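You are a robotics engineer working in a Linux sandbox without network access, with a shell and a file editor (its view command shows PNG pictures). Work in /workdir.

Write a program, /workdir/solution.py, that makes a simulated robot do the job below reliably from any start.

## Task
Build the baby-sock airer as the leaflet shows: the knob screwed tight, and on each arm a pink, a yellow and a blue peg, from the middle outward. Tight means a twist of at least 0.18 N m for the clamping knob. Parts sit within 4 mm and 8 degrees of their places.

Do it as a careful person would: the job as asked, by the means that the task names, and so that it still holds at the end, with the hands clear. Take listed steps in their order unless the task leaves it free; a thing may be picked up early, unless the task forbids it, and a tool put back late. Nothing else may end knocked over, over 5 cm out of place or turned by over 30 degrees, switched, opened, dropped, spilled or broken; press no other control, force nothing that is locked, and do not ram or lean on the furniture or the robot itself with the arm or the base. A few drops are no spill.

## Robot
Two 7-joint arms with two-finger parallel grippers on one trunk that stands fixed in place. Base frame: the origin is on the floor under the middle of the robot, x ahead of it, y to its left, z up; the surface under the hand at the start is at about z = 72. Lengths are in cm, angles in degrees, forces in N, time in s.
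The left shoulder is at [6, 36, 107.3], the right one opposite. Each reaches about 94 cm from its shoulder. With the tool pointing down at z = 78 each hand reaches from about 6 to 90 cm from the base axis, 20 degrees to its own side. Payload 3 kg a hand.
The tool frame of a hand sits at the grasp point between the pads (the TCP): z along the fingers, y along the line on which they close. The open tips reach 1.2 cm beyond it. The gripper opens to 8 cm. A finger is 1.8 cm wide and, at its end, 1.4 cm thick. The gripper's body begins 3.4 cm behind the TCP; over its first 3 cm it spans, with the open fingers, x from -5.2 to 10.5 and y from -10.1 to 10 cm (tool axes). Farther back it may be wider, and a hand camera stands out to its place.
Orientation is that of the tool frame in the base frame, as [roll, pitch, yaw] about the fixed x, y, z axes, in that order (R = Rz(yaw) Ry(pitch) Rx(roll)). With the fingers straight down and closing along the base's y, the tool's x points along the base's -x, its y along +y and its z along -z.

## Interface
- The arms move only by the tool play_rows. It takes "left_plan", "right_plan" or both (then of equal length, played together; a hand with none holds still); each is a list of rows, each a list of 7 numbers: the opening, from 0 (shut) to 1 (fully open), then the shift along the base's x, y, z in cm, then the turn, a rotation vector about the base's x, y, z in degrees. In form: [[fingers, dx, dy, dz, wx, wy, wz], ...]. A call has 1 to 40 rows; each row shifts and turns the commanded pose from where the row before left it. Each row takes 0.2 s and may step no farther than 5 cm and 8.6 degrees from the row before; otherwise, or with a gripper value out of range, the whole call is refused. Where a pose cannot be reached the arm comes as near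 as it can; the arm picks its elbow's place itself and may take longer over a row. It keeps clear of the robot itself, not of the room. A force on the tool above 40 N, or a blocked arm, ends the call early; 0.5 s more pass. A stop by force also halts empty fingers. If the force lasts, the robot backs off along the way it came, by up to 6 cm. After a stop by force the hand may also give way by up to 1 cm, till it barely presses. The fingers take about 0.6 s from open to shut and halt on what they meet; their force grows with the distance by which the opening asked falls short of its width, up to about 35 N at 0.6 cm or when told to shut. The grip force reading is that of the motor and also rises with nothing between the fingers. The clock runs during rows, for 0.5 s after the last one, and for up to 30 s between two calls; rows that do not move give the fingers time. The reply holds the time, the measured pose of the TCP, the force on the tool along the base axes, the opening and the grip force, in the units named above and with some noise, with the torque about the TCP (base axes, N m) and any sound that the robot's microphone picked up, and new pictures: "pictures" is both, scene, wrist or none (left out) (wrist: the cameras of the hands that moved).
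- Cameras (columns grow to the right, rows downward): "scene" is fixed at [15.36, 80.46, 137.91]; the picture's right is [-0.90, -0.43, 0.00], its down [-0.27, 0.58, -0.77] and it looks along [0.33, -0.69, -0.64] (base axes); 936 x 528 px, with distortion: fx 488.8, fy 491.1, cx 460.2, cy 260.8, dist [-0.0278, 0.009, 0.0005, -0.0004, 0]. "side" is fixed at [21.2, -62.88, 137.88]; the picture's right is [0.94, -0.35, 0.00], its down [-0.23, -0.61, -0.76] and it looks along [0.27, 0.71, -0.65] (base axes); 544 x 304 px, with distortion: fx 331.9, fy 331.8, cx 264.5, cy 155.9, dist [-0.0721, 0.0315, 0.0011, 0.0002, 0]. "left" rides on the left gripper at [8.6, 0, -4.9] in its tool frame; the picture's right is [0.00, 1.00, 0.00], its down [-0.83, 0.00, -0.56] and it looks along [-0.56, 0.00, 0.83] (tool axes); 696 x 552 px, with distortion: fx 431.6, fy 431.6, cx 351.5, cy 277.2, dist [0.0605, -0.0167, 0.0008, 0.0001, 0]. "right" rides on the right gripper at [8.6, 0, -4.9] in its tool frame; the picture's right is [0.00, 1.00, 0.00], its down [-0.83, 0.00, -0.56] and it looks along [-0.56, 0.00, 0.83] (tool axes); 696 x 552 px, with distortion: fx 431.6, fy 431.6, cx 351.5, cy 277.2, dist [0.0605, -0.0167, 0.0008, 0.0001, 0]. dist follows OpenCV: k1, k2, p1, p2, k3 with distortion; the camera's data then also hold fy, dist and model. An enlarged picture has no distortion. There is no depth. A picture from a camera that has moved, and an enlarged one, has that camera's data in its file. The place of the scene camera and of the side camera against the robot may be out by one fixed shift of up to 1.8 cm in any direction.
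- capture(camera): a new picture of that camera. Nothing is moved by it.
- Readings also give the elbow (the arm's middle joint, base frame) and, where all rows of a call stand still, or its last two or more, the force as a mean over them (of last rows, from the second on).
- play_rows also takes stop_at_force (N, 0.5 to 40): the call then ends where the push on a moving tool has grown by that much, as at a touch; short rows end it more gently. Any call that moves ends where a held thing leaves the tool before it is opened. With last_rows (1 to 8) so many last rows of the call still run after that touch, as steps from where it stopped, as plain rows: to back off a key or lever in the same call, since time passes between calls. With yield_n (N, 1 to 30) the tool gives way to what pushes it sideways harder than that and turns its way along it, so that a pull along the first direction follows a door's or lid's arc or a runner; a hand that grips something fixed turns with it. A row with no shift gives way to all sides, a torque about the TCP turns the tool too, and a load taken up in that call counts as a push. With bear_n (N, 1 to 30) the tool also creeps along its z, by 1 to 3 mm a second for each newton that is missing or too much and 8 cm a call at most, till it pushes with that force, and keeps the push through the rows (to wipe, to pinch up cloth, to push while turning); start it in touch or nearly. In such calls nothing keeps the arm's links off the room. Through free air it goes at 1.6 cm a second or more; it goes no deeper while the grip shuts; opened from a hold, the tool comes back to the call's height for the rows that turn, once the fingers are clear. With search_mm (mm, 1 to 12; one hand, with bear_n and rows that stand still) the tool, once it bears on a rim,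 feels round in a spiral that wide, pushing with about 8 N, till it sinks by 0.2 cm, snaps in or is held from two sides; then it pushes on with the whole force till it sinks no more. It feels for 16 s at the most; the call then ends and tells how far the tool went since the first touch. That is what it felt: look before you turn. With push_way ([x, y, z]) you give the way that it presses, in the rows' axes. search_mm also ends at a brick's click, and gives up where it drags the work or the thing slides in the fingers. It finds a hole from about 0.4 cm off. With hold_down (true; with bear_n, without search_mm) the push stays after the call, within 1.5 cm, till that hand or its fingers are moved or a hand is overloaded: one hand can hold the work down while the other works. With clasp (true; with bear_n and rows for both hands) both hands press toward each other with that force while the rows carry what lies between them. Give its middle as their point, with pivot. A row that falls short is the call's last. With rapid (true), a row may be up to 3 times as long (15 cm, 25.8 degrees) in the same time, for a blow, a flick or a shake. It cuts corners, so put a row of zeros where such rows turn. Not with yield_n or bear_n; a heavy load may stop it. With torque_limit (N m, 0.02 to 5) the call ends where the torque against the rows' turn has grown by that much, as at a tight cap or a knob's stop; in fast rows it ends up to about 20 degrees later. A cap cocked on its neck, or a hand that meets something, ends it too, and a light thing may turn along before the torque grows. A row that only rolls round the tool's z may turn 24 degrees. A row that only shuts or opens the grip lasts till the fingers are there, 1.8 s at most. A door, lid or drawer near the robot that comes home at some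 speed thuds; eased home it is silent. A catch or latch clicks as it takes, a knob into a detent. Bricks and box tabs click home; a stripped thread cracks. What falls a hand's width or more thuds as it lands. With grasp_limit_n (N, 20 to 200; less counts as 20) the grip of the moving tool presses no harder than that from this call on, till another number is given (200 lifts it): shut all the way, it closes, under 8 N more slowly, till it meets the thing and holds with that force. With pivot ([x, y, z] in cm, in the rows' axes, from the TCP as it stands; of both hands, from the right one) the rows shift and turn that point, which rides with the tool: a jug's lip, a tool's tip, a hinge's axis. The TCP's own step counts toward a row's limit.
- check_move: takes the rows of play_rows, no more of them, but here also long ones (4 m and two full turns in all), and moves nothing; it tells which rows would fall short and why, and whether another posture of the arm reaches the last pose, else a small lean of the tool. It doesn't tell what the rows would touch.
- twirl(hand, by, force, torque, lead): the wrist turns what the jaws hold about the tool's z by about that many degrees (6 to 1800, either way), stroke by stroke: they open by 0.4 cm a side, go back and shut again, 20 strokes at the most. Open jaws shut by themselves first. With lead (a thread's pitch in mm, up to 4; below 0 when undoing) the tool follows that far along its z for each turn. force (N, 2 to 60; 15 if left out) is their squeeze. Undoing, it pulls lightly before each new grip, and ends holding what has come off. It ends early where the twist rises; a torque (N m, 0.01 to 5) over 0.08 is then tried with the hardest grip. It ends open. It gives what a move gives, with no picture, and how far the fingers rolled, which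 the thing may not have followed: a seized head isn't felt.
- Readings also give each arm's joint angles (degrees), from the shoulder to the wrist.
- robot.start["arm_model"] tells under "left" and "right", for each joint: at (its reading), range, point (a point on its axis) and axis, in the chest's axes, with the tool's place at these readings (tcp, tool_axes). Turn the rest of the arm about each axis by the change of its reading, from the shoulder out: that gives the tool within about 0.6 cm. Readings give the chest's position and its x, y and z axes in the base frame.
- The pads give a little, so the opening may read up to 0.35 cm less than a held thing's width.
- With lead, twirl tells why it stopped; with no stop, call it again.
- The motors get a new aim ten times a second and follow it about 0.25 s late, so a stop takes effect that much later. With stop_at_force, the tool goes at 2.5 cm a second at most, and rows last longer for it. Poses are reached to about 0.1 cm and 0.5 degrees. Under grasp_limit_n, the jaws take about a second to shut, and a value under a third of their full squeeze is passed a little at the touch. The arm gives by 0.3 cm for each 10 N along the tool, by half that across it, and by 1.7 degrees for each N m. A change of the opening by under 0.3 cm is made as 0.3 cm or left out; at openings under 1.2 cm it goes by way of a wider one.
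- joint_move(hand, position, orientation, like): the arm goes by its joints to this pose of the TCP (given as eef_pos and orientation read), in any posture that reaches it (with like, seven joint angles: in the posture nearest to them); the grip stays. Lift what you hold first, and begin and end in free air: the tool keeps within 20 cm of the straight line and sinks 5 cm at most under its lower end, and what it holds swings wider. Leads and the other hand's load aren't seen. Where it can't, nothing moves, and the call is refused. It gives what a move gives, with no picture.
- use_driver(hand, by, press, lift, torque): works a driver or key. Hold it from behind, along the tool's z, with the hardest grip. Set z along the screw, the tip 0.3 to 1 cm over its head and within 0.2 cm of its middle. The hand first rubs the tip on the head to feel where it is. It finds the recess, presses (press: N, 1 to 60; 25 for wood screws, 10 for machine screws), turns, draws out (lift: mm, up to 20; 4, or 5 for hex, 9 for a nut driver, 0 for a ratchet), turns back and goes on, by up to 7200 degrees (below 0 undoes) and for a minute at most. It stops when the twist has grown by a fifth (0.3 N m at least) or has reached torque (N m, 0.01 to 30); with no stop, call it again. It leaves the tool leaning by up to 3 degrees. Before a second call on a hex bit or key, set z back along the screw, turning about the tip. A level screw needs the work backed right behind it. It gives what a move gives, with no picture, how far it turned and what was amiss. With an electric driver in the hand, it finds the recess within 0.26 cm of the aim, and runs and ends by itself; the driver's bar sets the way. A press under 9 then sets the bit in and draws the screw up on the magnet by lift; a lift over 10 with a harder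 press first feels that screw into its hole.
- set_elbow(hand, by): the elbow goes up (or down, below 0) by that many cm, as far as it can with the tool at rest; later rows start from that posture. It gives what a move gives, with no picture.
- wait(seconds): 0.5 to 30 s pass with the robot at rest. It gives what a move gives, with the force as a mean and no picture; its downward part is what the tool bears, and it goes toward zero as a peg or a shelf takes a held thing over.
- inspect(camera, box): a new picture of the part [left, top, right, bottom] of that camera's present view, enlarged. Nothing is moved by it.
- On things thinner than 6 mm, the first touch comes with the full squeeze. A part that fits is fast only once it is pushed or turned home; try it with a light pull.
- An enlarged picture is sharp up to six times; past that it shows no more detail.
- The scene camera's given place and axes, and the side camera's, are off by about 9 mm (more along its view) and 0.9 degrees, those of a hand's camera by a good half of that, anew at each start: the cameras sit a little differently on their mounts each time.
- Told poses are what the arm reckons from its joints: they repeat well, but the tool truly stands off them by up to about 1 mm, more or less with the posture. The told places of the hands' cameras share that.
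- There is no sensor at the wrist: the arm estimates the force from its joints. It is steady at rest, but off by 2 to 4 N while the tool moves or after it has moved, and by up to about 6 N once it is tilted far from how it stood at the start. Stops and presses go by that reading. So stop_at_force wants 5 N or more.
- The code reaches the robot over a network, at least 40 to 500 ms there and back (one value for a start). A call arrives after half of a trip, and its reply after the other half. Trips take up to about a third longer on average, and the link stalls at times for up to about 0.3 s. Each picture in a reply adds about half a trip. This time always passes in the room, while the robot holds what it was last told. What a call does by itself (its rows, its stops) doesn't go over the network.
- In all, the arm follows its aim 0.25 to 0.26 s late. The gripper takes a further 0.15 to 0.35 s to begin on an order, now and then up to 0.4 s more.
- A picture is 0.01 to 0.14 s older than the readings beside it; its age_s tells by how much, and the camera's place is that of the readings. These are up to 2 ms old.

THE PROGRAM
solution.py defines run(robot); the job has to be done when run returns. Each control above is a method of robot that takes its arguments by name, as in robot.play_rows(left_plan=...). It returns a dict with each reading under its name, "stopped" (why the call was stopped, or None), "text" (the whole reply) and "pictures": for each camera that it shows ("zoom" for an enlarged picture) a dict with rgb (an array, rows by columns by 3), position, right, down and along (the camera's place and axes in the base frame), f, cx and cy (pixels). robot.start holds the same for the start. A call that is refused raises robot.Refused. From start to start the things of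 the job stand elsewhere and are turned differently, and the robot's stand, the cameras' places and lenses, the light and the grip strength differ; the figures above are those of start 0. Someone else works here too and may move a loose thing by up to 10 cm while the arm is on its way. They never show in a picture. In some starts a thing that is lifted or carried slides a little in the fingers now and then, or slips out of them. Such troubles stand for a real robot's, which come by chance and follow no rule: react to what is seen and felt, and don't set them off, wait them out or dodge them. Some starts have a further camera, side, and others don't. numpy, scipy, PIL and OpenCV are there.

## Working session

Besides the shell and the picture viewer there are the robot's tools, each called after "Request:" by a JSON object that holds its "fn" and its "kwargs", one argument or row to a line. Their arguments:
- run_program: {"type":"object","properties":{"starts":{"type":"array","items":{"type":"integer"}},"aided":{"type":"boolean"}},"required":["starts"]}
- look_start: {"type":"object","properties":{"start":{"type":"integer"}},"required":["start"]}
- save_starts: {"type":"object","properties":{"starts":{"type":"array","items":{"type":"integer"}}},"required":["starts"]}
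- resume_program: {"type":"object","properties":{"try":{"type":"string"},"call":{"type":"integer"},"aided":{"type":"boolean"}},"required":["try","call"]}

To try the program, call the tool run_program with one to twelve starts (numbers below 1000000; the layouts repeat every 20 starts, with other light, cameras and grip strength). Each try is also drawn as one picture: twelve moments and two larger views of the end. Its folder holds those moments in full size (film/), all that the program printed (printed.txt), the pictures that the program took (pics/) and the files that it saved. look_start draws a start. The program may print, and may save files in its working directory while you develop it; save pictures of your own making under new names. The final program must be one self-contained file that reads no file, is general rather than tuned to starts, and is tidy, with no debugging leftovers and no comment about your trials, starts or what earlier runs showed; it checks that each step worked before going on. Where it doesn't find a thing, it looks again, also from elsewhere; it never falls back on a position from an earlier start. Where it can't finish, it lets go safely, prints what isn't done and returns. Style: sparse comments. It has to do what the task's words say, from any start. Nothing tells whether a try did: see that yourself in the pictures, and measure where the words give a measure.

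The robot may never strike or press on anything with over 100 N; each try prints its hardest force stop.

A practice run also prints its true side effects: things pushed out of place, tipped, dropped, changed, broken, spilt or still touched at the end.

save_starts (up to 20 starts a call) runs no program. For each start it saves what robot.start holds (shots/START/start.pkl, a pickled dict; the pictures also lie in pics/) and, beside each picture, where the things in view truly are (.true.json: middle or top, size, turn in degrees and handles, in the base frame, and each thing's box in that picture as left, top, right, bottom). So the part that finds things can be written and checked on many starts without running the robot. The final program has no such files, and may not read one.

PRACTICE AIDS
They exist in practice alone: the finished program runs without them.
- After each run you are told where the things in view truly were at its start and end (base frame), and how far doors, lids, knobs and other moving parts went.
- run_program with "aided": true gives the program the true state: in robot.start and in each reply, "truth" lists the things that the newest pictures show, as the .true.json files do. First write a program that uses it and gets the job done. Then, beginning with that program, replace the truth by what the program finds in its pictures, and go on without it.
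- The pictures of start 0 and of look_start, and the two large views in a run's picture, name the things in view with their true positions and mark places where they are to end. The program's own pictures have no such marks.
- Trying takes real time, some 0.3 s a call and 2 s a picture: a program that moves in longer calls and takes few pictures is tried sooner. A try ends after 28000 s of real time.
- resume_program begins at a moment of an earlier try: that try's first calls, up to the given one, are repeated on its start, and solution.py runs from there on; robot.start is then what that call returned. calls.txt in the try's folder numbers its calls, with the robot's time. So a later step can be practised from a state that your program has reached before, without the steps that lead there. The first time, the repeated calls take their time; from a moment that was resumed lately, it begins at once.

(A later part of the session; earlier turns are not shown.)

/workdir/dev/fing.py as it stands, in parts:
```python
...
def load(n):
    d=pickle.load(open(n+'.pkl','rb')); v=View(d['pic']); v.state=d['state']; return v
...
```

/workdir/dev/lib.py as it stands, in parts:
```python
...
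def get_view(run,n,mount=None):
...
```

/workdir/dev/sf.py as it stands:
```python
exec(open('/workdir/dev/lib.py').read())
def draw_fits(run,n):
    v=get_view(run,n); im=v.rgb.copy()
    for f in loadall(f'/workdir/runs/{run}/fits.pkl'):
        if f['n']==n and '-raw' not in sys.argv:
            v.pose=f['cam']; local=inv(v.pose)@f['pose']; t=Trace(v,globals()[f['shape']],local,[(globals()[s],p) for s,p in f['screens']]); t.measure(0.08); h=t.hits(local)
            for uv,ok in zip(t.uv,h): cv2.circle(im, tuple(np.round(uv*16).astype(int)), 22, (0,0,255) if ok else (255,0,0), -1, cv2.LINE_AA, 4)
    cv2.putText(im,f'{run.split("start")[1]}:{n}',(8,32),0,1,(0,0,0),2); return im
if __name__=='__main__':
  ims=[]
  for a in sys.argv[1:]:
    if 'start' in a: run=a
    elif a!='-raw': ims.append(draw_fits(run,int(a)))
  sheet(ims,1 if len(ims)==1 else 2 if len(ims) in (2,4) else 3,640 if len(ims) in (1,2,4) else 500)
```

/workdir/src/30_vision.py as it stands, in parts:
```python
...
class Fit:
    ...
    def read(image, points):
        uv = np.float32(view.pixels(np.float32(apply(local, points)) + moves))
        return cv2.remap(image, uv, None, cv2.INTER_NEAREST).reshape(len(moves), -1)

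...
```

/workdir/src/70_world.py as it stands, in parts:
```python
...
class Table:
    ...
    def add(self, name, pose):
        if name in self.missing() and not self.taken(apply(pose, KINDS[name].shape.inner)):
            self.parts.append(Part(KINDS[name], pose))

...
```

View /workdir/runs/009_start0/film.png

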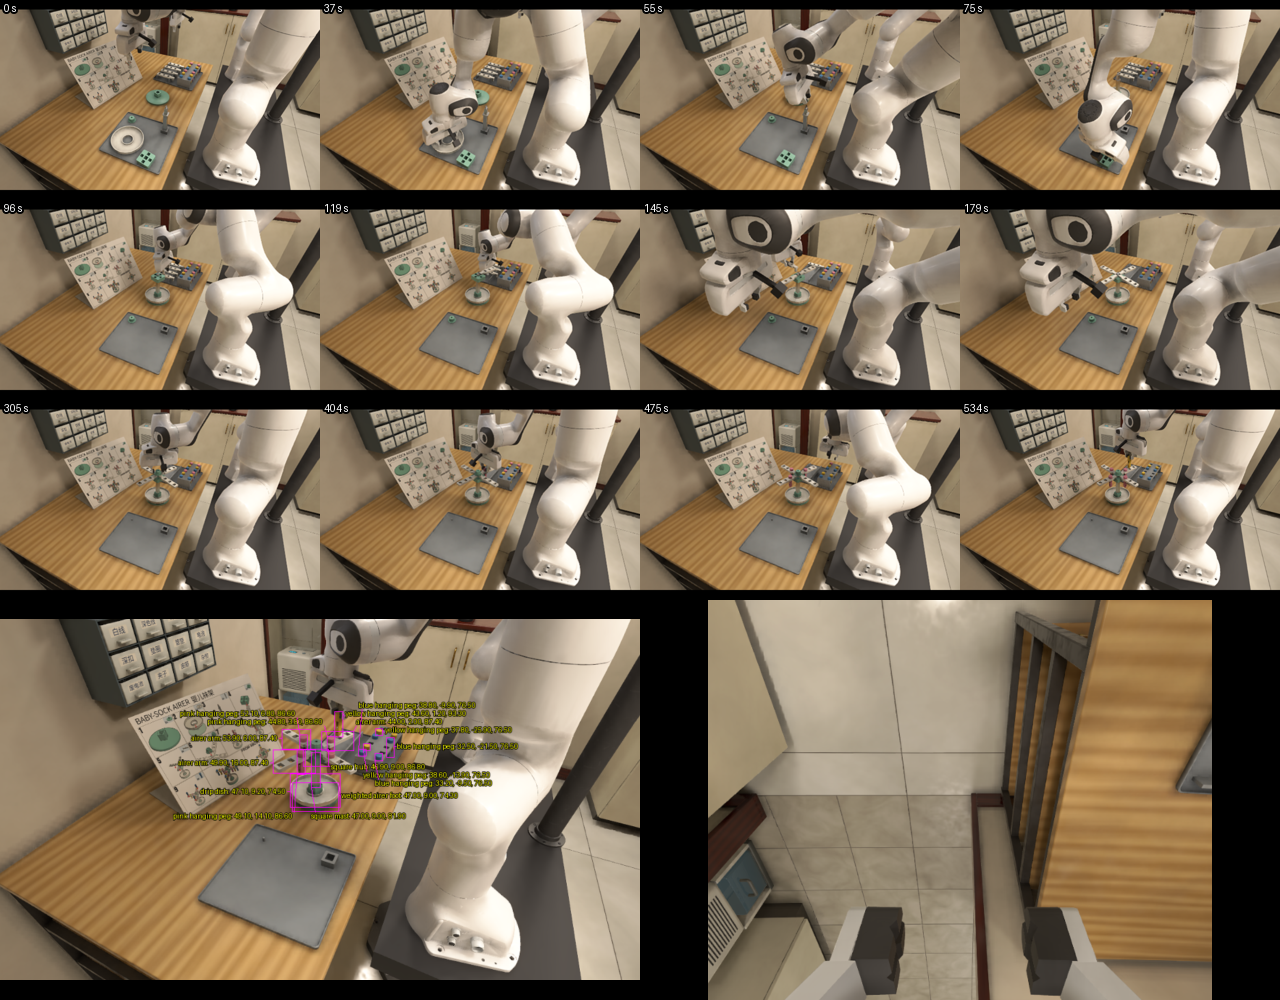

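```bash
cd /workdir; for s in 0; do echo "#### $s"; awk '/===== pink/{p=1} p' runs/009_start$s/log.txt | grep -v '^\[[0-9 ]*\]     \.' | cut -c1-150 | grep -v 'grasp miss\|====='; done
```

```text
#### 0
[123 375] choose pink peg left 0.93 lean 0 0 yaw 0 short 0
[126 380]   fit 126 pink peg share 1.00 of 52 moved [ 0.02 -0.11  0.02 -0.   -0.   -0.  ] at [ 32.77 -17.5   76.44]
[130 388]   fit 130 pink peg share 0.88 of 169 moved [-0.01 -0.01  0.02  0.18  0.02 -0.04] at [45.2   3.91 93.32]
[130 388]   fit 130 arm share 0.95 of 179 moved [-0.39  0.1  -0.01 -0.27  0.41 -2.65] at [44.15  2.13 87.43]
[131 389]   line up [-0.05  0.07  6.38]
[132 390]   line up [-0.01 -0.05  6.25]
[133 391]   line up [0.01 0.1  6.01]
[134 395]   lower [-0.05 -0.05  1.09] [-0.5 -0.9  0.7]
[135 396]   lower [-0.   -0.    1.08] [-0.3 -1.   1.3]
[137 398]   fit 137 pink peg share 0.91 of 169 moved [ 0.    0.01  0.01  0.   -0.02  0.02] at [44.95  4.01 93.33]
[137 398]   fit 137 arm share 0.93 of 167 moved [-0.02 -0.05  0.02 -0.39  0.44 -0.03] at [44.13  2.08 87.45]
[138 399]   line up [-0.03  0.01  6.26]
[139 404]   lower [-0.1   0.01  0.07] [0.2 0.  0.9]
[142 406]   fit 142 pink peg share 1.00 of 52 moved [ 0.02  0.01 -0.    0.36 -0.23  0.08] at [44.9   3.88 86.67]
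[142 406]   seated [-0.    0.01 -0.    0.08  0.42  0.08] 1.0
[142 406] choose pink peg left 1.18 lean 0 0 yaw 0 short 0
[144 409]   fit 144 pink peg share 1.00 of 52 moved [ 0.03 -0.1   0.01 -0.   -0.   -0.  ] at [ 38.37 -17.85  76.44]
[148 418]   fit 148 pink peg share 0.88 of 169 moved [-0.02 -0.03  0.03  0.05  0.25 -0.15] at [49.19 14.45 93.35]
[148 418]   fit 148 arm share 0.91 of 146 moved [ 0.17 -0.18 -0.04  0.1   0.46 -2.15] at [49.97 16.11 87.49]
[149 419]   line up [-0.14  0.14  6.39]
[150 420]   line up [ 0.09 -0.1   6.19]
[151 421]   line up [-0.05  0.01  6.13]
[152 425]   lower [ 0.05 -0.02  0.99] [-0.1 -1.4  0.6]
[153 426]   lower [ 0.   -0.07  1.01] [ 0.4 -1.3  2.4]
[155 428]   fit 155 pink peg share 0.87 of 169 moved [0.   0.01 0.   0.06 0.   0.01] at [49.13 14.31 93.23]
[155 428]   fit 155 arm share 0.95 of 141 moved [ 0.01 -0.05 -0.04 -0.19  0.28 -0.52] at [49.97 16.06 87.45]
[156 429]   line up [-0.01  0.06  6.38]
[157 430]   line up [-0.08 -0.06  6.22]
[158 431]   line up [0.   0.05 6.1 ]
[159 435]   lower [ 0.09 -0.05  1.03] [0.2 0.2 2. ]
[160 437]   lower [-0.03 -0.11  1.06] [1.  0.7 4.1]
[162 439]   fit 162 pink peg share 0.85 of 169 moved [ 0.    0.    0.   -0.04 -0.03 -0.  ] at [49.14 14.34 93.25]
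[162 439]   fit 162 arm share 0.91 of 142 moved [-0.01 -0.01 -0.02  0.14  0.21 -0.18] at [49.96 16.06 87.43]
[163 440]   line up [-0.01  0.05  6.29]
[164 440]   line up [-0.02 -0.04  6.19]
[165 445]   lower [-0.   -0.07  1.06] [ 0.7 -0.4  1. ]
[166 446]   lower [0.02 0.06 0.06] [-0.6 -1.2  0.6]
[169 449]   fit 169 pink peg share 1.00 of 76 moved [ 0.03  0.01  0.01 -0.14 -0.34  0.05] at [49.22 14.27 86.68]
[169 449]   seated [ 0.02 -0.01  0.01 -0.37 -0.01  0.05] 1.0
[169 449] choose pink peg left 2.7 lean 0 0 yaw 0 short 0
[171 453]   fit 171 pink peg share 1.00 of 52 moved [ 0.05 -0.09  0.02 -0.   -0.   -0.  ] at [ 32.03 -29.46  76.44]
[175 461]   fit 175 pink peg share 0.94 of 169 moved [ 0.02 -0.    0.03 -0.08  0.04  0.03] at [52.47  7.31 93.39]
[175 461]   fit 175 arm share 0.93 of 191 moved [-0.42 -0.51 -0.09  0.04  0.32 -3.45] at [53.88  6.08 87.47]
[176 462]   line up [-0.02  0.07  6.35]
[177 463]   line up [-0.02  0.04  6.21]
[178 464]   line up [ 0.03 -0.08  6.13]
[179 468]   lower [-0.03  0.08  1.01] [ 0.2 -1.3 -0.1]
[180 470]   lower [0.07 0.01 0.11] [ 0.6 -0.8  0.5]
[183 472]   fit 183 pink peg share 1.00 of 54 moved [ 0.02  0.03 -0.03  0.01  0.46 -0.  ] at [52.12  6.87 86.67]
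[183 472]   seated [ 0.03  0.04 -0.03 -0.17  0.43 -0.01] 1.0
[183 472] choose pink peg left 2.67 lean 0 0 yaw 0 short 0
[185 475]   fit 185 pink peg share 1.00 of 52 moved [ 0.05 -0.07  0.01 -0.    0.   -0.  ] at [ 37.62 -29.8   76.44]
[189 484]   fit 189 pink peg share 0.93 of 170 moved [ 0.02 -0.01  0.03 -0.08 -0.04  0.06] at [41.8  11.34 93.3 ]
[189 484]   fit 189 arm share 0.97 of 141 moved [ 0.    0.15 -0.04  0.09 -0.1  -2.01] at [40.03 11.97 87.37]
[190 485]   line up [0.06 0.16 6.35]
[191 486]   line up [-0.04  0.04  6.22]
[192 486]   line up [ 0.03 -0.13  6.12]
[193 491]   lower [-0.04  0.09  0.02] [ 0.3 -0.9  0.3]
[196 494]   fit 196 pink peg share 1.00 of 78 moved [-0.02 -0.01  0.04 -0.18  0.66  0.  ] at [41.83 11.22 86.68]
[196 494]   seated [-0.01 -0.01  0.04  0.42 -0.54  0.  ] 1.0
[196 494] choose yellow peg left 0.61 lean 0 0 yaw 0 short 0
[198 497]   fit 198 yellow peg share 1.00 of 52 moved [ 0.05 -0.08  0.01  0.   -0.   -0.  ] at [ 33.06 -13.49  76.44]
[202 505]   fit 202 yellow peg share 0.93 of 167 moved [-0.04 -0.02  0.03  0.27  0.58 -0.09] at [43.41  0.94 93.26]
[202 505]   fit 202 arm share 0.96 of 138 moved [-0.06  0.05 -0.01  0.29 -0.1  -0.18] at [44.07  2.13 87.44]
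[203 506]   line up [-0.13  0.    6.37]
[204 507]   line up [ 0.   -0.02  6.26]
[205 511]   lower [-0.   -0.06  1.08] [ 0.5 -1.9  2. ]
[206 512]   lower [-0.01 -0.04  1.08] [-0.6 -2.7  4.2]
[208 514]   fit 208 yellow peg share 0.93 of 167 moved [ 0.    0.    0.01 -0.03  0.04 -0.07] at [43.58  1.06 93.28]
[208 514]   fit 208 arm share 0.96 of 137 moved [ 0.08  0.11  0.05 -0.34  0.11  0.12] at [44.16  2.24 87.49]
[209 515]   line up [-0.11  0.07  6.27]
[210 516]   line up [-0.02 -0.02  6.29]
[211 521]   lower [-0.13 -0.09  1.05] [-0.6 -2.   1.9]
[212 522]   lower [-0.05 -0.03  1.07] [-0.2 -2.4  2.5]
[214 524]   fit 214 yellow peg share 0.91 of 167 moved [ 0.    0.    0.   -0.05  0.04 -0.02] at [43.65  1.17 93.35]
[214 524]   fit 214 arm share 0.95 of 132 moved [ 0.04  0.1   0.07 -0.44  0.11  0.08] at [44.2   2.34 87.56]
[215 525]   line up [-0.05  0.02  6.25]
[216 526]   line up [0.05 0.   6.26]
[217 526]   line up [-0.03 -0.02  6.13]
[218 531]   lower [-0.1  -0.02  1.11] [ 0.4 -1.1  0.4]
[219 532]   lower [-0.01 -0.04  1.15] [ 0.4 -1.9  1.6]
[220 534] SETBACK the yellow peg does not go in
[220 534] Not finished: the yellow peg does not go in
```

```bash
cd /workdir; for s in 2 18; do echo "#### $s"; awk '/===== pink/{p=1} p' runs/009_start$s/log.txt | grep -v '^\[[0-9 ]*\]     \.' | cut -c1-130 | grep -v 'grasp miss\|====='; done; grep -n "twirl" runs/009_start*/log.txt | cut -c1-330
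```

```text
#### 2
[124 385] choose pink peg left 3.15 lean 0 0 yaw 0 short 0
[127 395]   fit 127 pink peg share 0.65 of 52 moved [ 0.02  0.31 -0.01 -0.    0.    0.  ] at [ 32.06 -28.96  76.5 ]
[131 405]   fit 131 pink peg share 0.91 of 171 moved [-0.02  0.07 -0.04 -0.06 -0.39  0.08] at [42.47  1.87 93.16]
[131 405]   fit 131 arm share 0.97 of 127 moved [-0.21 -0.1   0.02  0.79 -0.32 -1.82] at [41.05  3.08 87.35]
[132 406]   line up [-0.11 -0.07  6.37]
[133 407]   line up [0.08 0.07 6.2 ]
[134 408]   line up [-0.02 -0.01  6.12]
[135 412]   lower [ 0.04 -0.11  1.38] [-0.1  0.5  0.2]
[136 414]   lower [0.04 0.01 1.38] [-1.4  0.1  0.8]
[138 416]   fit 138 pink peg share 0.86 of 172 moved [-0.02  0.02 -0.01  0.27  0.1   0.06] at [42.27  1.54 93.2 ]
[138 416]   fit 138 arm share 0.98 of 133 moved [-0.12 -0.07  0.02  0.24 -0.14  0.82] at [40.92  3.01 87.37]
[139 418]   line up [ 0.03 -0.09  6.32]
[140 419]   line up [-0.05 -0.04  6.31]
[141 420]   line up [0.03 0.11 6.05]
[142 423]   lower [-0.02 -0.07  1.38] [-1.2 -0.4 -0.5]
[143 425]   lower [ 0.04 -0.    1.38] [-2.  -0.5  1. ]
[145 427]   fit 145 pink peg share 0.83 of 172 moved [-0.01  0.01 -0.    0.2   0.08 -0.  ] at [42.1   1.57 93.22]
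[145 427]   fit 145 arm share 0.97 of 137 moved [-0.09 -0.07  0.02  0.28 -0.06  1.16] at [40.84  2.95 87.4 ]
[146 429]   line up [ 0.01 -0.04  6.34]
[147 433]   lower [ 0.   -0.06  1.38] [-0.5  0.5  0.7]
[148 434]   lower [0.11 0.03 1.36] [ 0.1  0.5 -0.4]
[149 437] SETBACK the pink peg does not go in
[149 437] Not finished: the pink peg does not go in
#### 18
[115 388] choose pink peg left 0.63 lean 0 0 yaw 0 short 0
[117 392]   fit 117 pink peg share 1.00 of 52 moved [ 0.01  0.05  0.02 -0.   -0.   -0.  ] at [42.04 -8.25 76.4 ]
[121 400]   fit 121 pink peg share 0.86 of 167 moved [-0.01  0.03  0.04  0.61  0.37  0.07] at [52.38 20.77 93.3 ]
[121 400]   fit 121 arm share 0.96 of 178 moved [-0.3   0.4  -0.02 -0.88 -0.51 -1.17] at [50.91 19.63 87.39]
[122 402]   line up [ 0.02 -0.05  6.35]
[123 403]   line up [ 0.   -0.02  6.23]
[124 407]   lower [-0.04 -0.07  0.06] [-1.3  0.3  0.6]
[127 410]   fit 127 pink peg share 1.00 of 54 moved [ 0.06 -0.05  0.03 -0.28 -0.8  -0.19] at [52.08 21.18 86.65]
[127 410]   seated [ 0.01  0.04  0.03  0.82  0.24 -0.19] 1.0
[127 410] choose pink peg left 0.83 lean 0 0 yaw 0 short 0
[129 413]   fit 129 pink peg share 1.00 of 52 moved [ 0.02  0.07  0.02 -0.   -0.   -0.  ] at [47.65 -7.88 76.4 ]
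[133 423]   fit 133 pink peg share 0.85 of 167 moved [ 0.01  0.    0.03  0.16 -0.23  0.02] at [58.76 29.98 93.31]
[133 423]   fit 133 arm share 0.98 of 133 moved [-0.13  0.14 -0.06 -0.87 -0.51 -0.74] at [59.62 31.95 87.39]
[134 425]   line up [ 0.08 -0.02  6.42]
[135 426]   line up [-0.09 -0.08  6.11]
[136 426]   line up [0.08 0.   6.16]
[137 431]   lower [-0.08 -0.03  0.01] [-2.6 -1.7  1. ]
[140 434]   fit 140 pink peg share 0.99 of 68 moved [ 0.05  0.01  0.02 -0.53 -1.09 -0.04] at [58.53 30.36 86.66]
[140 434]   seated [ 0.03  0.02  0.02 -1.2  -0.2  -0.04] 0.99
[140 434] choose pink peg left 1.59 lean 0 0 yaw 0 short 0
[142 438]   fit 142 pink peg share 1.00 of 52 moved [ 0.07  0.06  0.02 -0.   -0.   -0.  ] at [ 48.44 -19.87  76.4 ]
[146 448]   fit 146 pink peg share 0.95 of 167 moved [-0.03  0.02  0.03  0.13  0.27  0.11] at [60.24 22.07 93.  ]
[146 448]   fit 146 arm share 0.86 of 174 moved [-0.21  0.27  0.15 -0.4  -0.67  0.01] at [61.55 21.54 87.3 ]
[147 449]   line up [-0.02  0.05  6.29]
[148 450]   line up [-0.04 -0.01  6.29]
[149 454]   lower [ 0.01 -0.05  1.06] [-2.3  0.5  0.5]
[150 456]   lower [ 0.05 -0.01  0.14] [-0.3 -0.6  2.1]
[153 459]   fit 153 pink peg share 0.98 of 54 moved [ 0.01 -0.04  0.07 -0.69 -0.48  0.13] at [59.93 22.6  86.66]
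[153 459]   seated [-0.   -0.02  0.07 -0.3  -0.78  0.12] 0.98
[153 459] choose pink peg left 1.22 lean 0 0 yaw 0 short 0
[155 462]   fit 155 pink peg share 1.00 of 52 moved [ 0.05  0.08  0.02 -0.   -0.   -0.  ] at [ 42.82 -20.2   76.4 ]
[159 472]   fit 159 pink peg share 0.87 of 167 moved [ 0.   -0.    0.04  0.12  0.09  0.03] at [50.89 28.63 93.6 ]
[159 472]   fit 159 arm share 0.55 of 130 moved [ 0.11  0.14 -0.06 -0.08 -0.01 -0.64] at [49.32 29.96 87.65]
[160 473]   line up [-0.02  0.    6.35]
[161 475]   lower [-0.02  0.02  5.62] [ 0.4 -0.5  2.2]
[162 477]   lower [-0.07 -0.01  5.45] [-0.1  1.5  1.7]
[164 478]   fit 164 pink peg share 0.50 of 167 moved [-0.04  0.06  0.01  0.65  0.38  0.03] at [50.96 28.78 93.38]
[164 478] SETBACK the pink peg has moved in the fingers
[164 478] Not finished: the pink peg has moved in the fingers
runs/009_start0/log.txt:248:[113 253]     . twirl l 0 [47.02  9.12 91.57] F [0.7 0.  0.3] w 4.44 q [ 28   4   6 139  -2  36 -16]  {'stops so far': '2, the hardest at 59 N', 'fingers rolled': 720.0, 'strokes': 6}
runs/009_start0/log.txt:262:[115 305]     . twirl l 0 [46.91  9.07 91.49] F [ 0.9 -0.7  0.6] w 4.44 q [ 20   4  13 140  -5  36 -14]  {'stops so far': '2, the hardest at 59 N', 'fingers rolled': 720.0, 'strokes': 6}
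runs/009_start0/log.txt:276:[117 359]     . twirl l 0 [46.78  8.9  91.39] F [ 0.3 -1.2 -0.1] w 4.22 q [ 18   4  16 140  -6  35 -12]  {'stops so far': '2, the hardest at 59 N', 'fingers rolled': 720.0, 'strokes': 6}
runs/009_start0/log.txt:290:[119 372]     . twirl l 0 [46.75  8.95 91.41] F [0.6 0.1 0.7] w 4.22 q [ 17   4  17 140  -6  35 -22] the twist at the wrist rose to the torque asked for {'stops so far': '2, the hardest at 59 N', 'fingers rolled': 2.0, 'strokes': 2}
runs/009_start18/log.txt:230:[105 266]     . twirl l 0 [55.3  25.83 91.45] F [-0.6  0.2  0.8] w 4.24 q [  7   7   5 136   0  38 -53]  {'fingers rolled': 720.0, 'strokes': 6}
runs/009_start18/log.txt:244:[107 319]     . twirl l 0 [55.43 25.86 91.22] F [1.6 0.  0. ] w 4.24 q [  4   8   8 135   0  39 -53]  {'fingers rolled': 720.0, 'strokes': 6}
runs/009_start18/log.txt:258:[109 372]     . twirl l 0 [55.61 25.9  90.98] F [-1.7  1.  -0.2] w 4.24 q [  2   8   9 135   0  39 -53]  {'fingers rolled': 720.0, 'strokes': 6}
runs/009_start18/log.txt:272:[111 385]     . twirl l 0 [55.63 25.92 90.98] F [ 0.3 -2.1  1.6] w 4.24 q [  1   8  10 135  -1  38 -70] the twist at the wrist rose to the torque asked for {'fingers rolled': 12.0, 'strokes': 2}
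runs/009_start2/log.txt:246:[114 265]     . twirl l 0 [45.75 -2.78 91.3 ] F [-0.9 -0.3 -0.5] w 4.49 q [  12   16   32  126  -13   41 -179]  {'fingers rolled': 720.0, 'strokes': 5}
runs/009_start2/log.txt:260:[116 317]     . twirl l 0 [45.81 -2.72 90.81] F [0.7 1.1 0.1] w 4.49 q [  -4   22   48  125  -22   42 -174]  {'fingers rolled': 720.0, 'strokes': 5}
runs/009_start2/log.txt:274:[118 369]     . twirl l 0 [45.89 -2.54 90.43] F [-0.5  0.4  0.5] w 4.46 q [  -8   24   53  125  -27   43 -171]  {'fingers rolled': 720.0, 'strokes': 5}
runs/009_start2/log.txt:288:[120 382]     . twirl l 0 [45.87 -2.55 90.43] F [ 0.1  0.5 -0.9] w 4.46 q [ -11   26   55  125  -29   43 -181] the twist at the wrist rose to the torque asked for {'fingers rolled': 3.0, 'strokes': 2}
```

```bash
cd /workdir; grep -h "calibrate" runs/009_start*/log.txt | cut -c1-230; awk '/===== dish/{p=1} /===== pink/{p=0} p' runs/009_start2/log.txt | grep  '\]   fit\|lower\|choose' | cut -c1-130; grep '^\[12[5-9]' runs/009_start2/log.txt | cut -c1-150; python3 dev/sf.py 009_start2 127 131 009_start18 159 009_start0 126
```

```text
[2 2] calibrate left [ 0.21 -0.35  0.1  -0.02 -0.17 -0.28] [0.] [0.95 0.93]
[3 2] calibrate right [-0.03  0.   -0.02 -0.03 -0.02 -0.14] [0.] [0.99 0.99]
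[9 25] calibrate left [ 0.21 -0.34  0.08  0.09 -0.16 -0.27] [-0.04] [0.95 0.94 1.   1.   0.95 0.96 0.79 0.91 0.93 0.88 0.84 0.   0.81 0.86 0.66]
[9 25] calibrate right [-0.05  0.01 -0.03  0.03  0.03 -0.18] [-0.01] [0.99 0.99 1.   1.   1.   1.   0.97 0.93 0.99 0.99 0.95 0.97 0.97 0.81 0.97 0.41 0.97 0.96 0.91 0.87 0.  ]
[2 2] calibrate left [0.02 0.08 0.62 0.01 0.08 0.2 ] [0.] [0.97 0.96]
[3 2] calibrate right [-0.1   0.07 -0.49  0.01  0.17  0.27] [0.] [1.   0.95]
[9 22] calibrate left [-0.01  0.11  0.61  0.2   0.23  0.14] [-0.09] [0.97 0.94 0.99 1.   0.93 0.93 0.79 0.87 0.95 0.88 0.85 0.   0.79 0.89 0.76]
[9 22] calibrate right [-0.13  0.1  -0.51  0.22  0.29  0.23] [-0.04] [1.   0.95 1.   0.98 1.   1.   0.94 0.92 0.77 0.   0.96 0.79 0.96 0.34 0.95 0.89 0.97 0.  ]
[2 2] calibrate left [ 0.58 -0.13 -1.09 -0.15 -0.15 -0.29] [0.] [0.99 1.  ]
[3 2] calibrate right [ 0.25 -0.02  1.11  0.02  0.22  0.47] [0.] [0.93 0.88]
[9 20] calibrate left [ 0.53 -0.24 -1.04 -0.75  0.05 -0.31] [0.02] [0.99 0.99 1.   1.   1.   1.   0.79 0.86 0.44 0.87 0.92 0.   0.8  0.9  0.41]
[9 20] calibrate right [ 0.21 -0.01  1.1   0.17  0.42  0.41] [0.1] [0.92 0.88 0.93 1.   0.95 0.96 0.98 0.98 0.79 0.74 0.91 0.92 0.91 0.9  0.7  0.52 0.88 0.95 0.91 0.77 0.  ]
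[9 20] choose dish left 0.1 lean 0 0 yaw 150 short 0
[12 30]   fit 12 dish share 0.98 of 380 moved [ 0.33  0.43  0.07  0.07  0.04 -0.  ] at [46.21 36.47 73.38]
[16 41]   fit 16 dish share 0.92 of 224 moved [ 0.   -0.06  0.01 -0.01 -0.07  0.  ] at [46.7  -9.31 86.59]
[16 41]   fit 16 foot share 0.89 of 185 moved [ 0.07  0.05 -0.04  0.36  0.1  -0.22] at [45.68 -2.86 74.3 ]
[19 46]   lower [-0.01 -0.08  2.98] [ 1.9  0.  -0.7]
[20 49]   lower [ 0.02  0.03 -0.02] [-1.8  1.   4.9]
[23 52]   fit 23 dish share 0.93 of 329 moved [-0.02 -0.04  0.   -0.16  0.04  0.  ] at [45.66 -2.9  74.49]
[23 52] choose mast left 1.71 lean 12 12 yaw 90 short 0
[25 55]   fit 25 mast share 0.74 of 316 moved [ 0.19  0.36 -0.04 -0.07  0.46  0.25] at [33.46 23.11 81.01]
[29 65]   fit 29 mast share 0.69 of 254 moved [-0.03  0.13 -0.03  0.65 -0.24  0.19] at [45.77 -2.92 85.78]
[29 65]   fit 29 foot share 0.93 of 114 moved [-0.07 -0.01  0.05  0.11 -0.1   0.1 ] at [45.61 -2.87 74.36]
[33 71]   lower [0.1  0.03 0.11] [-1.7  0.3 -0.7]
[36 74]   fit 36 mast share 0.84 of 267 moved [-0.02  0.07  0.05 -0.37  0.13 -0.15] at [45.6  -2.86 82.05]
[36 74] choose hub left 2.48 lean 22 22 yaw 90 short 0
[38 78]   fit 38 hub share 0.99 of 322 moved [ 0.4   0.33 -0.02 -0.02  0.17  0.37] at [32.25 35.49 73.63]
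[42 87]   fit 42 hub share 1.00 of 234 moved [ 0.04 -0.05  0.02  0.03 -0.12 -0.01] at [45.66 -2.93 94.52]
[42 87]   fit 42 mast share 0.72 of 128 moved [-0.04 -0.04  0.02  0.27  0.25  0.01] at [45.56 -2.9  82.07]
[46 95]   lower [ 0.08 -0.09 -0.04] [-1.   0.2  3.8]
[49 99]   fit 49 hub share 1.00 of 310 moved [ 0.01 -0.05  0.01 -0.23 -0.32  0.09] at [45.61 -2.98 86.9 ]
[49 99] choose arm right 2.87 lean 12 12 yaw -180 short 0
[52 105]   fit 52 arm share 0.92 of 318 moved [ 0.02 -0.05 -0.06  0.24  0.05  0.03] at [ 49.2  -28.99  74.45]
[56 114]   fit 56 arm share 0.94 of 155 moved [ 0.04  0.03  0.    0.28 -0.42  0.02] at [51.63  1.7  91.  ]
[56 114]   fit 56 hub share 0.90 of 168 moved [ 0.12 -0.07 -0.05  0.1  -0.17  0.36] at [45.73 -3.04 86.85]
[59 120]   lower [ 0.    0.02 -0.03] [-0.5  0.   3.1]
[62 122]   fit 62 arm share 0.92 of 341 moved [ 0.18  0.13 -0.5  -2.75  3.82  0.  ] at [51.84  1.84 86.96]
[62 122] choose arm right 1.5 lean 12 12 yaw 180 short 0
[64 126]   fit 64 arm share 0.93 of 318 moved [ 0.04 -0.05 -0.04  0.12  0.02  0.02] at [ 49.43 -22.98  74.43]
[68 135]   fit 68 arm share 0.91 of 151 moved [ 0.02 -0.03 -0.   -0.12  0.19  0.  ] at [50.41 -9.08 90.95]
[68 135]   fit 68 hub share 0.86 of 123 moved [ 0.19  0.21  0.   -0.95  0.88  0.01] at [45.92 -2.84 86.85]
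[72 142]   lower [-0.08  0.01 -0.  ] [0.6 0.3 0.8]
[75 144]   fit 75 arm share 0.97 of 332 moved [ 0.02 -0.06 -0.35  2.08  3.56 -0.15] at [50.71 -8.82 87.1 ]
[75 144] choose arm right 1.89 lean 12 12 yaw 180 short 0
[77 148]   fit 77 arm share 0.97 of 318 moved [-0.01 -0.1  -0.06  0.25  0.08  0.02] at [ 48.76 -40.99  74.43]
[81 159]   fit 81 arm share 0.91 of 171 moved [-0.01  0.02 -0.03 -0.69 -0.44  0.2 ] at [41.14  3.16 90.93]
[81 159]   fit 81 hub share 0.84 of 129 moved [ 0.16 -0.14  0.12 -1.08  0.67  0.19] at [46.08 -2.97 86.97]
[84 164]   lower [ 0.07 -0.05 -0.  ] [-0.4  0.1  2.4]
[87 167]   fit 87 arm share 0.99 of 321 moved [-0.07  0.1  -0.17 -0.97 -0.56 -0.13] at [41.25  3.06 87.32]
[87 167] choose arm right 2.37 lean 12 12 yaw 180 short 0
[89 173]   fit 89 arm share 0.94 of 318 moved [ 0.01 -0.07 -0.09  0.24  0.07  0.01] at [ 48.98 -34.97  74.44]
[93 187]   fit 93 arm share 0.95 of 152 moved [-0.05 -0.02  0.01 -0.08  0.12 -0.05] at [40.19 -7.58 91.41]
[93 187]   fit 93 hub share 0.71 of 85 moved [-0.11  0.15 -0.09 -0.12 -0.16  0.06] at [45.98 -2.82 86.87]
[97 193]   lower [-0.01  0.02 -0.04] [-1.5  1.6  1.6]
[100 196]   fit 100 arm share 0.98 of 339 moved [-0.22 -0.17 -0.46  2.84 -2.76 -0.19] at [39.87 -7.74 87.31]
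[100 196] choose knob left 1.67 lean 1 0 yaw 150 short 0
[103 205]   fit 103 knob share 0.84 of 194 moved [ 0.87  0.49  0.06  0.07 -0.11 -0.01] at [51.97 24.99 73.64]
[105 207]   fit 105 knob share 0.84 of 194 moved [-0.02  0.    0.01  0.03 -0.13  0.  ] at [51.96 24.99 73.65]
[109 216]   fit 109 knob share 0.87 of 150 moved [ 0.02 -0.01 -0.    0.15 -0.17 -0.  ] at [45.78 -3.   94.45]
[109 216]   fit 109 mast share 0.89 of 65 moved [ 0.05  0.05 -0.   -0.21 -0.22  0.02] at [45.61 -2.85 82.07]
[113 222]   lower [0.03 0.   0.75] [0.4 0.1 0.1]
[115 265]   fit 115 arm share 0.75 of 182 moved [-0.54 -0.35  0.31  4.01  0.13  0.81] at [51.55  1.8  86.97]
[117 317]   fit 117 arm share 0.77 of 158 moved [-0.49 -0.39  0.34  3.77 -0.53  0.43] at [51.61  1.77 87.  ]
[119 369]   fit 119 arm share 0.27 of 168 moved [ 0.03  0.12 -0.02 -0.4   0.52  0.85] at [52.12  2.27 86.65]
[121 382]   fit 121 arm share 0.59 of 153 moved [-0.43  0.18  0.    0.17 -1.59  3.36] at [51.66  2.34 86.67]
[124 385]   fit 124 knob share 0.76 of 178 moved [ 0.05 -0.   -0.11  0.08  0.62  0.04] at [45.69 -2.87 89.94]
[125 389]     . play_ r 4 [ 40.07 -65.85 108.  ] F [-0.8  0.5  0.1] w 3.77 q [-33 -17  -8 135  -2  61 -39]  
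[126 395]     . play_ l 24 [ 32.04 -29.33  84.24] F [-1.  -0.1 -0.4] w 3.46 q [ 49  46  24  88 -22  50 -12]  
[127 395]   fit 127 pink peg share 0.65 of 52 moved [ 0.02  0.31 -0.01 -0.    0.    0.  ] at [ 32.06 -28.96  76.5 ]
[128 398]     . play_ l 10 [ 31.97 -29.07  80.31] F [-1.6 -0.4  0.3] w 3.46 q [ 49  50  23  88 -24  47 -11]  
[128 398]   grasp miss [ 0.09  0.11 -0.04 -0.01 -0.2   0.25]
[129 400]     . play_ l 1 [ 32.   -29.07  80.3 ] F [-1.1 -0.8  0.7] w 1.99 q [ 49  50  23  88 -24  47 -11]  
```

View /tmp/m.png

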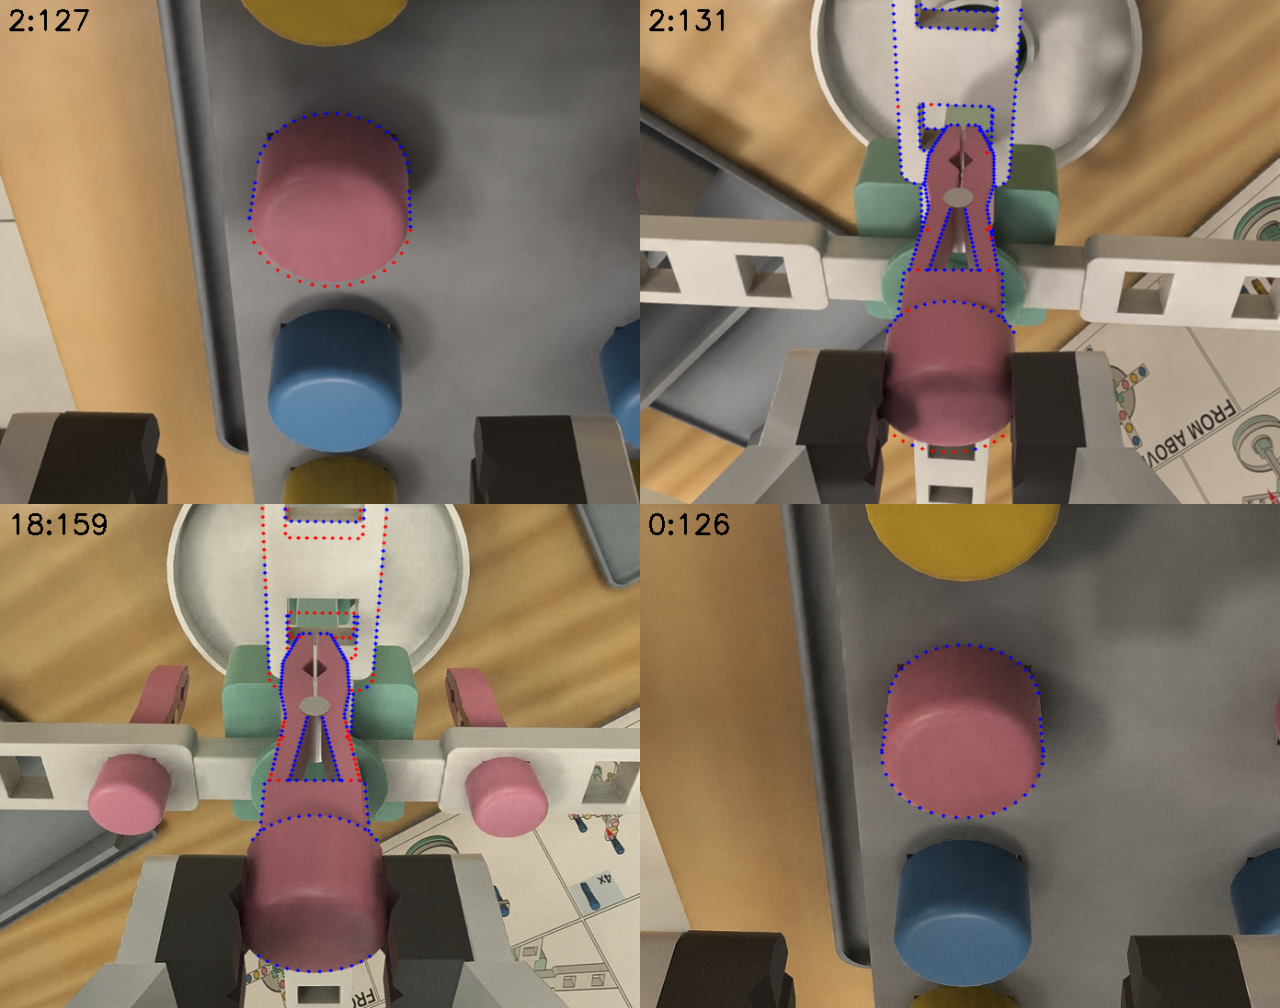

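```bash
cd /workdir; python3 -c "
import json,glob
for i in range(20):
    seen={}
    for f in glob.glob(f'shots/{i}/pics/*.true.json'):
        for t in json.load(open(f))['things']: seen.setdefault(t['name'].split()[-1],set()).add((tuple(t['size']),t['centre'][2]))
    print(i,{k:list(v)[:2] for k,v in sorted(seen.items())})
"; ls shots/2/pics; python3 dev/sf.py 009_start2 131 009_start0 130 -raw; python3 - <<'E'
exec(open('/workdir/dev/lib.py').read())
a=get_view('009_start2',131); b=get_view('009_start0',130)
print(a.f,b.f,a.size,b.size)
ims=[cv2.resize(v.rgb[90:552,200:500],None,fx=2,fy=2,interpolation=cv2.INTER_CUBIC) for v in (a,b)]
cv2.imwrite('/tmp/m.png',np.hstack(ims)[:,:,::-1])
E
```

```text
0 {'arm': [((12.9, 2.8, 3.0), 74.4)], 'dish': [((15.1, 15.1, 1.8), 73.4)], 'foot': [((14.4, 14.4, 4.6), 74.3)], 'hub': [((5.9, 5.9, 2.2), 73.6)], 'mast': [((2.6, 2.6, 16.7), 80.8)], 'peg': [((2.2, 2.2, 7.1), 76.4)]}
1 {'arm': [((12.9, 2.8, 3.0), 74.4)], 'dish': [((15.1, 15.1, 1.8), 73.4)], 'foot': [((14.4, 14.4, 4.6), 74.3)], 'hub': [((5.9, 5.9, 2.2), 73.6)], 'mast': [((2.6, 2.6, 16.7), 80.8)], 'peg': [((2.2, 2.2, 7.1), 76.4)]}
2 {'arm': [((12.9, 2.8, 3.0), 74.4)], 'dish': [((15.1, 15.1, 1.8), 73.4)], 'foot': [((14.4, 14.4, 4.6), 74.3)], 'hub': [((5.9, 5.9, 2.2), 73.6)], 'mast': [((2.6, 2.6, 16.7), 80.8)], 'peg': [((2.2, 2.2, 7.1), 76.4)]}
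3 {'arm': [((12.9, 2.8, 3.0), 74.4)], 'dish': [((15.1, 15.1, 1.8), 73.4)], 'foot': [((14.4, 14.4, 4.6), 74.3)], 'hub': [((5.9, 5.9, 2.2), 73.6)], 'mast': [((2.6, 2.6, 16.7), 80.8)], 'peg': [((2.2, 2.2, 7.1), 76.4)]}
4 {'arm': [((12.9, 2.8, 3.0), 74.4)], 'dish': [((15.1, 15.1, 1.8), 73.4)], 'foot': [((14.4, 14.4, 4.6), 74.3)], 'hub': [((5.9, 5.9, 2.2), 73.6)], 'mast': [((2.6, 2.6, 16.7), 80.8)], 'peg': [((2.2, 2.2, 7.1), 76.4)]}
5 {'arm': [((12.9, 2.8, 3.0), 74.4)], 'dish': [((15.1, 15.1, 1.8), 73.4)], 'foot': [((14.4, 14.4, 4.6), 74.3)], 'hub': [((5.9, 5.9, 2.2), 73.6)], 'mast': [((2.6, 2.6, 16.7), 80.8)], 'peg': [((2.2, 2.2, 7.1), 76.4)]}
6 {'arm': [((12.9, 2.8, 3.0), 74.4)], 'dish': [((15.1, 15.1, 1.8), 73.4)], 'foot': [((14.4, 14.4, 4.6), 74.3)], 'hub': [((5.9, 5.9, 2.2), 73.6)], 'mast': [((2.6, 2.6, 16.7), 80.8)], 'peg': [((2.2, 2.2, 7.1), 76.4)]}
7 {'arm': [((12.9, 2.8, 3.0), 74.4)], 'dish': [((15.1, 15.1, 1.8), 73.4)], 'foot': [((14.4, 14.4, 4.6), 74.3)], 'hub': [((5.9, 5.9, 2.2), 73.6)], 'mast': [((2.6, 2.6, 16.7), 80.8)], 'peg': [((2.2, 2.2, 7.1), 76.4)]}
8 {'arm': [((12.9, 2.8, 3.0), 74.4)], 'dish': [((15.1, 15.1, 1.8), 73.4)], 'foot': [((14.4, 14.4, 4.6), 74.3)], 'hub': [((5.9, 5.9, 2.2), 73.6)], 'mast': [((2.6, 2.6, 16.7), 80.8)], 'peg': [((2.2, 2.2, 7.1), 76.4)]}
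9 {'arm': [((12.9, 2.8, 3.0), 74.4)], 'dish': [((15.1, 15.1, 1.8), 73.4)], 'foot': [((14.4, 14.4, 4.6), 74.3)], 'hub': [((5.9, 5.9, 2.2), 73.6)], 'mast': [((2.6, 2.6, 16.7), 80.8)], 'peg': [((2.2, 2.2, 7.1), 76.4)]}
10 {'arm': [((12.9, 2.8, 3.0), 74.4)], 'dish': [((15.1, 15.1, 1.8), 73.4)], 'foot': [((14.4, 14.4, 4.6), 74.3)], 'hub': [((5.9, 5.9, 2.2), 73.6)], 'mast': [((2.6, 2.6, 16.7), 80.8)], 'peg': [((2.2, 2.2, 7.1), 76.4)]}
11 {'arm': [((12.9, 2.8, 3.0), 74.4)], 'dish': [((15.1, 15.1, 1.8), 73.4)], 'foot': [((14.4, 14.4, 4.6), 74.3)], 'hub': [((5.9, 5.9, 2.2), 73.6)], 'mast': [((2.6, 2.6, 16.7), 80.8)], 'peg': [((2.2, 2.2, 7.1), 76.4)]}
12 {'arm': [((12.9, 2.8, 3.0), 74.4)], 'dish': [((15.1, 15.1, 1.8), 73.4)], 'foot': [((14.4, 14.4, 4.6), 74.3)], 'hub': [((5.9, 5.9, 2.2), 73.6)], 'mast': [((2.6, 2.6, 16.7), 80.8)], 'peg': [((2.2, 2.2, 7.1), 76.4)]}
13 {'arm': [((12.9, 2.8, 3.0), 74.4)], 'dish': [((15.1, 15.1, 1.8), 73.4)], 'foot': [((14.4, 14.4, 4.6), 74.3)], 'hub': [((5.9, 5.9, 2.2), 73.6)], 'mast': [((2.6, 2.6, 16.7), 80.8)], 'peg': [((2.2, 2.2, 7.1), 76.4)]}
14 {'arm': [((12.9, 2.8, 3.0), 74.4)], 'dish': [((15.1, 15.1, 1.8), 73.4)], 'foot': [((14.4, 14.4, 4.6), 74.3)], 'hub': [((5.9, 5.9, 2.2), 73.6)], 'mast': [((2.6, 2.6, 16.7), 80.8)], 'peg': [((2.2, 2.2, 7.1), 76.4)]}
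15 {'arm': [((12.9, 2.8, 3.0), 74.4)], 'dish': [((15.1, 15.1, 1.8), 73.4)], 'foot': [((14.4, 14.4, 4.6), 74.3)], 'hub': [((5.9, 5.9, 2.2), 73.6)], 'mast': [((2.6, 2.6, 16.7), 80.8)], 'peg': [((2.2, 2.2, 7.1), 76.4)]}
16 {'arm': [((12.9, 2.8, 3.0), 74.4)], 'dish': [((15.1, 15.1, 1.8), 73.4)], 'foot': [((14.4, 14.4, 4.6), 74.3)], 'hub': [((5.9, 5.9, 2.2), 73.6)], 'mast': [((2.6, 2.6, 16.7), 80.8)], 'peg': [((2.2, 2.2, 7.1), 76.4)]}
17 {'arm': [((12.9, 2.8, 3.0), 74.4)], 'dish': [((15.1, 15.1, 1.8), 73.4)], 'foot': [((14.4, 14.4, 4.6), 74.3)], 'hub': [((5.9, 5.9, 2.2), 73.6)], 'mast': [((2.6, 2.6, 16.7), 80.8)], 'peg': [((2.2, 2.2, 7.1), 76.4)]}
18 {'arm': [((12.9, 2.8, 3.0), 74.4)], 'dish': [((15.1, 15.1, 1.8), 73.4)], 'foot': [((14.4, 14.4, 4.6), 74.3)], 'hub': [((5.9, 5.9, 2.2), 73.6)], 'mast': [((2.6, 2.6, 16.7), 80.8)], 'peg': [((2.2, 2.2, 7.1), 76.4)]}
19 {'arm': [((12.9, 2.8, 3.0), 74.4)], 'dish': [((15.1, 15.1, 1.8), 73.4)], 'foot': [((14.4, 14.4, 4.6), 74.3)], 'hub': [((5.9, 5.9, 2.2), 73.6)], 'mast': [((2.6, 2.6, 16.7), 80.8)], 'peg': [((2.2, 2.2, 7.1), 76.4)]}
000_left.json
000_left.png
000_left.true.json
000_right.json
000_right.png
000_right.true.json
000_scene.json
000_scene.png
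000_scene.true.json
000_side.json
000_side.png
000_side.true.json
732.1 655.1 [696 549] [696 549]
```

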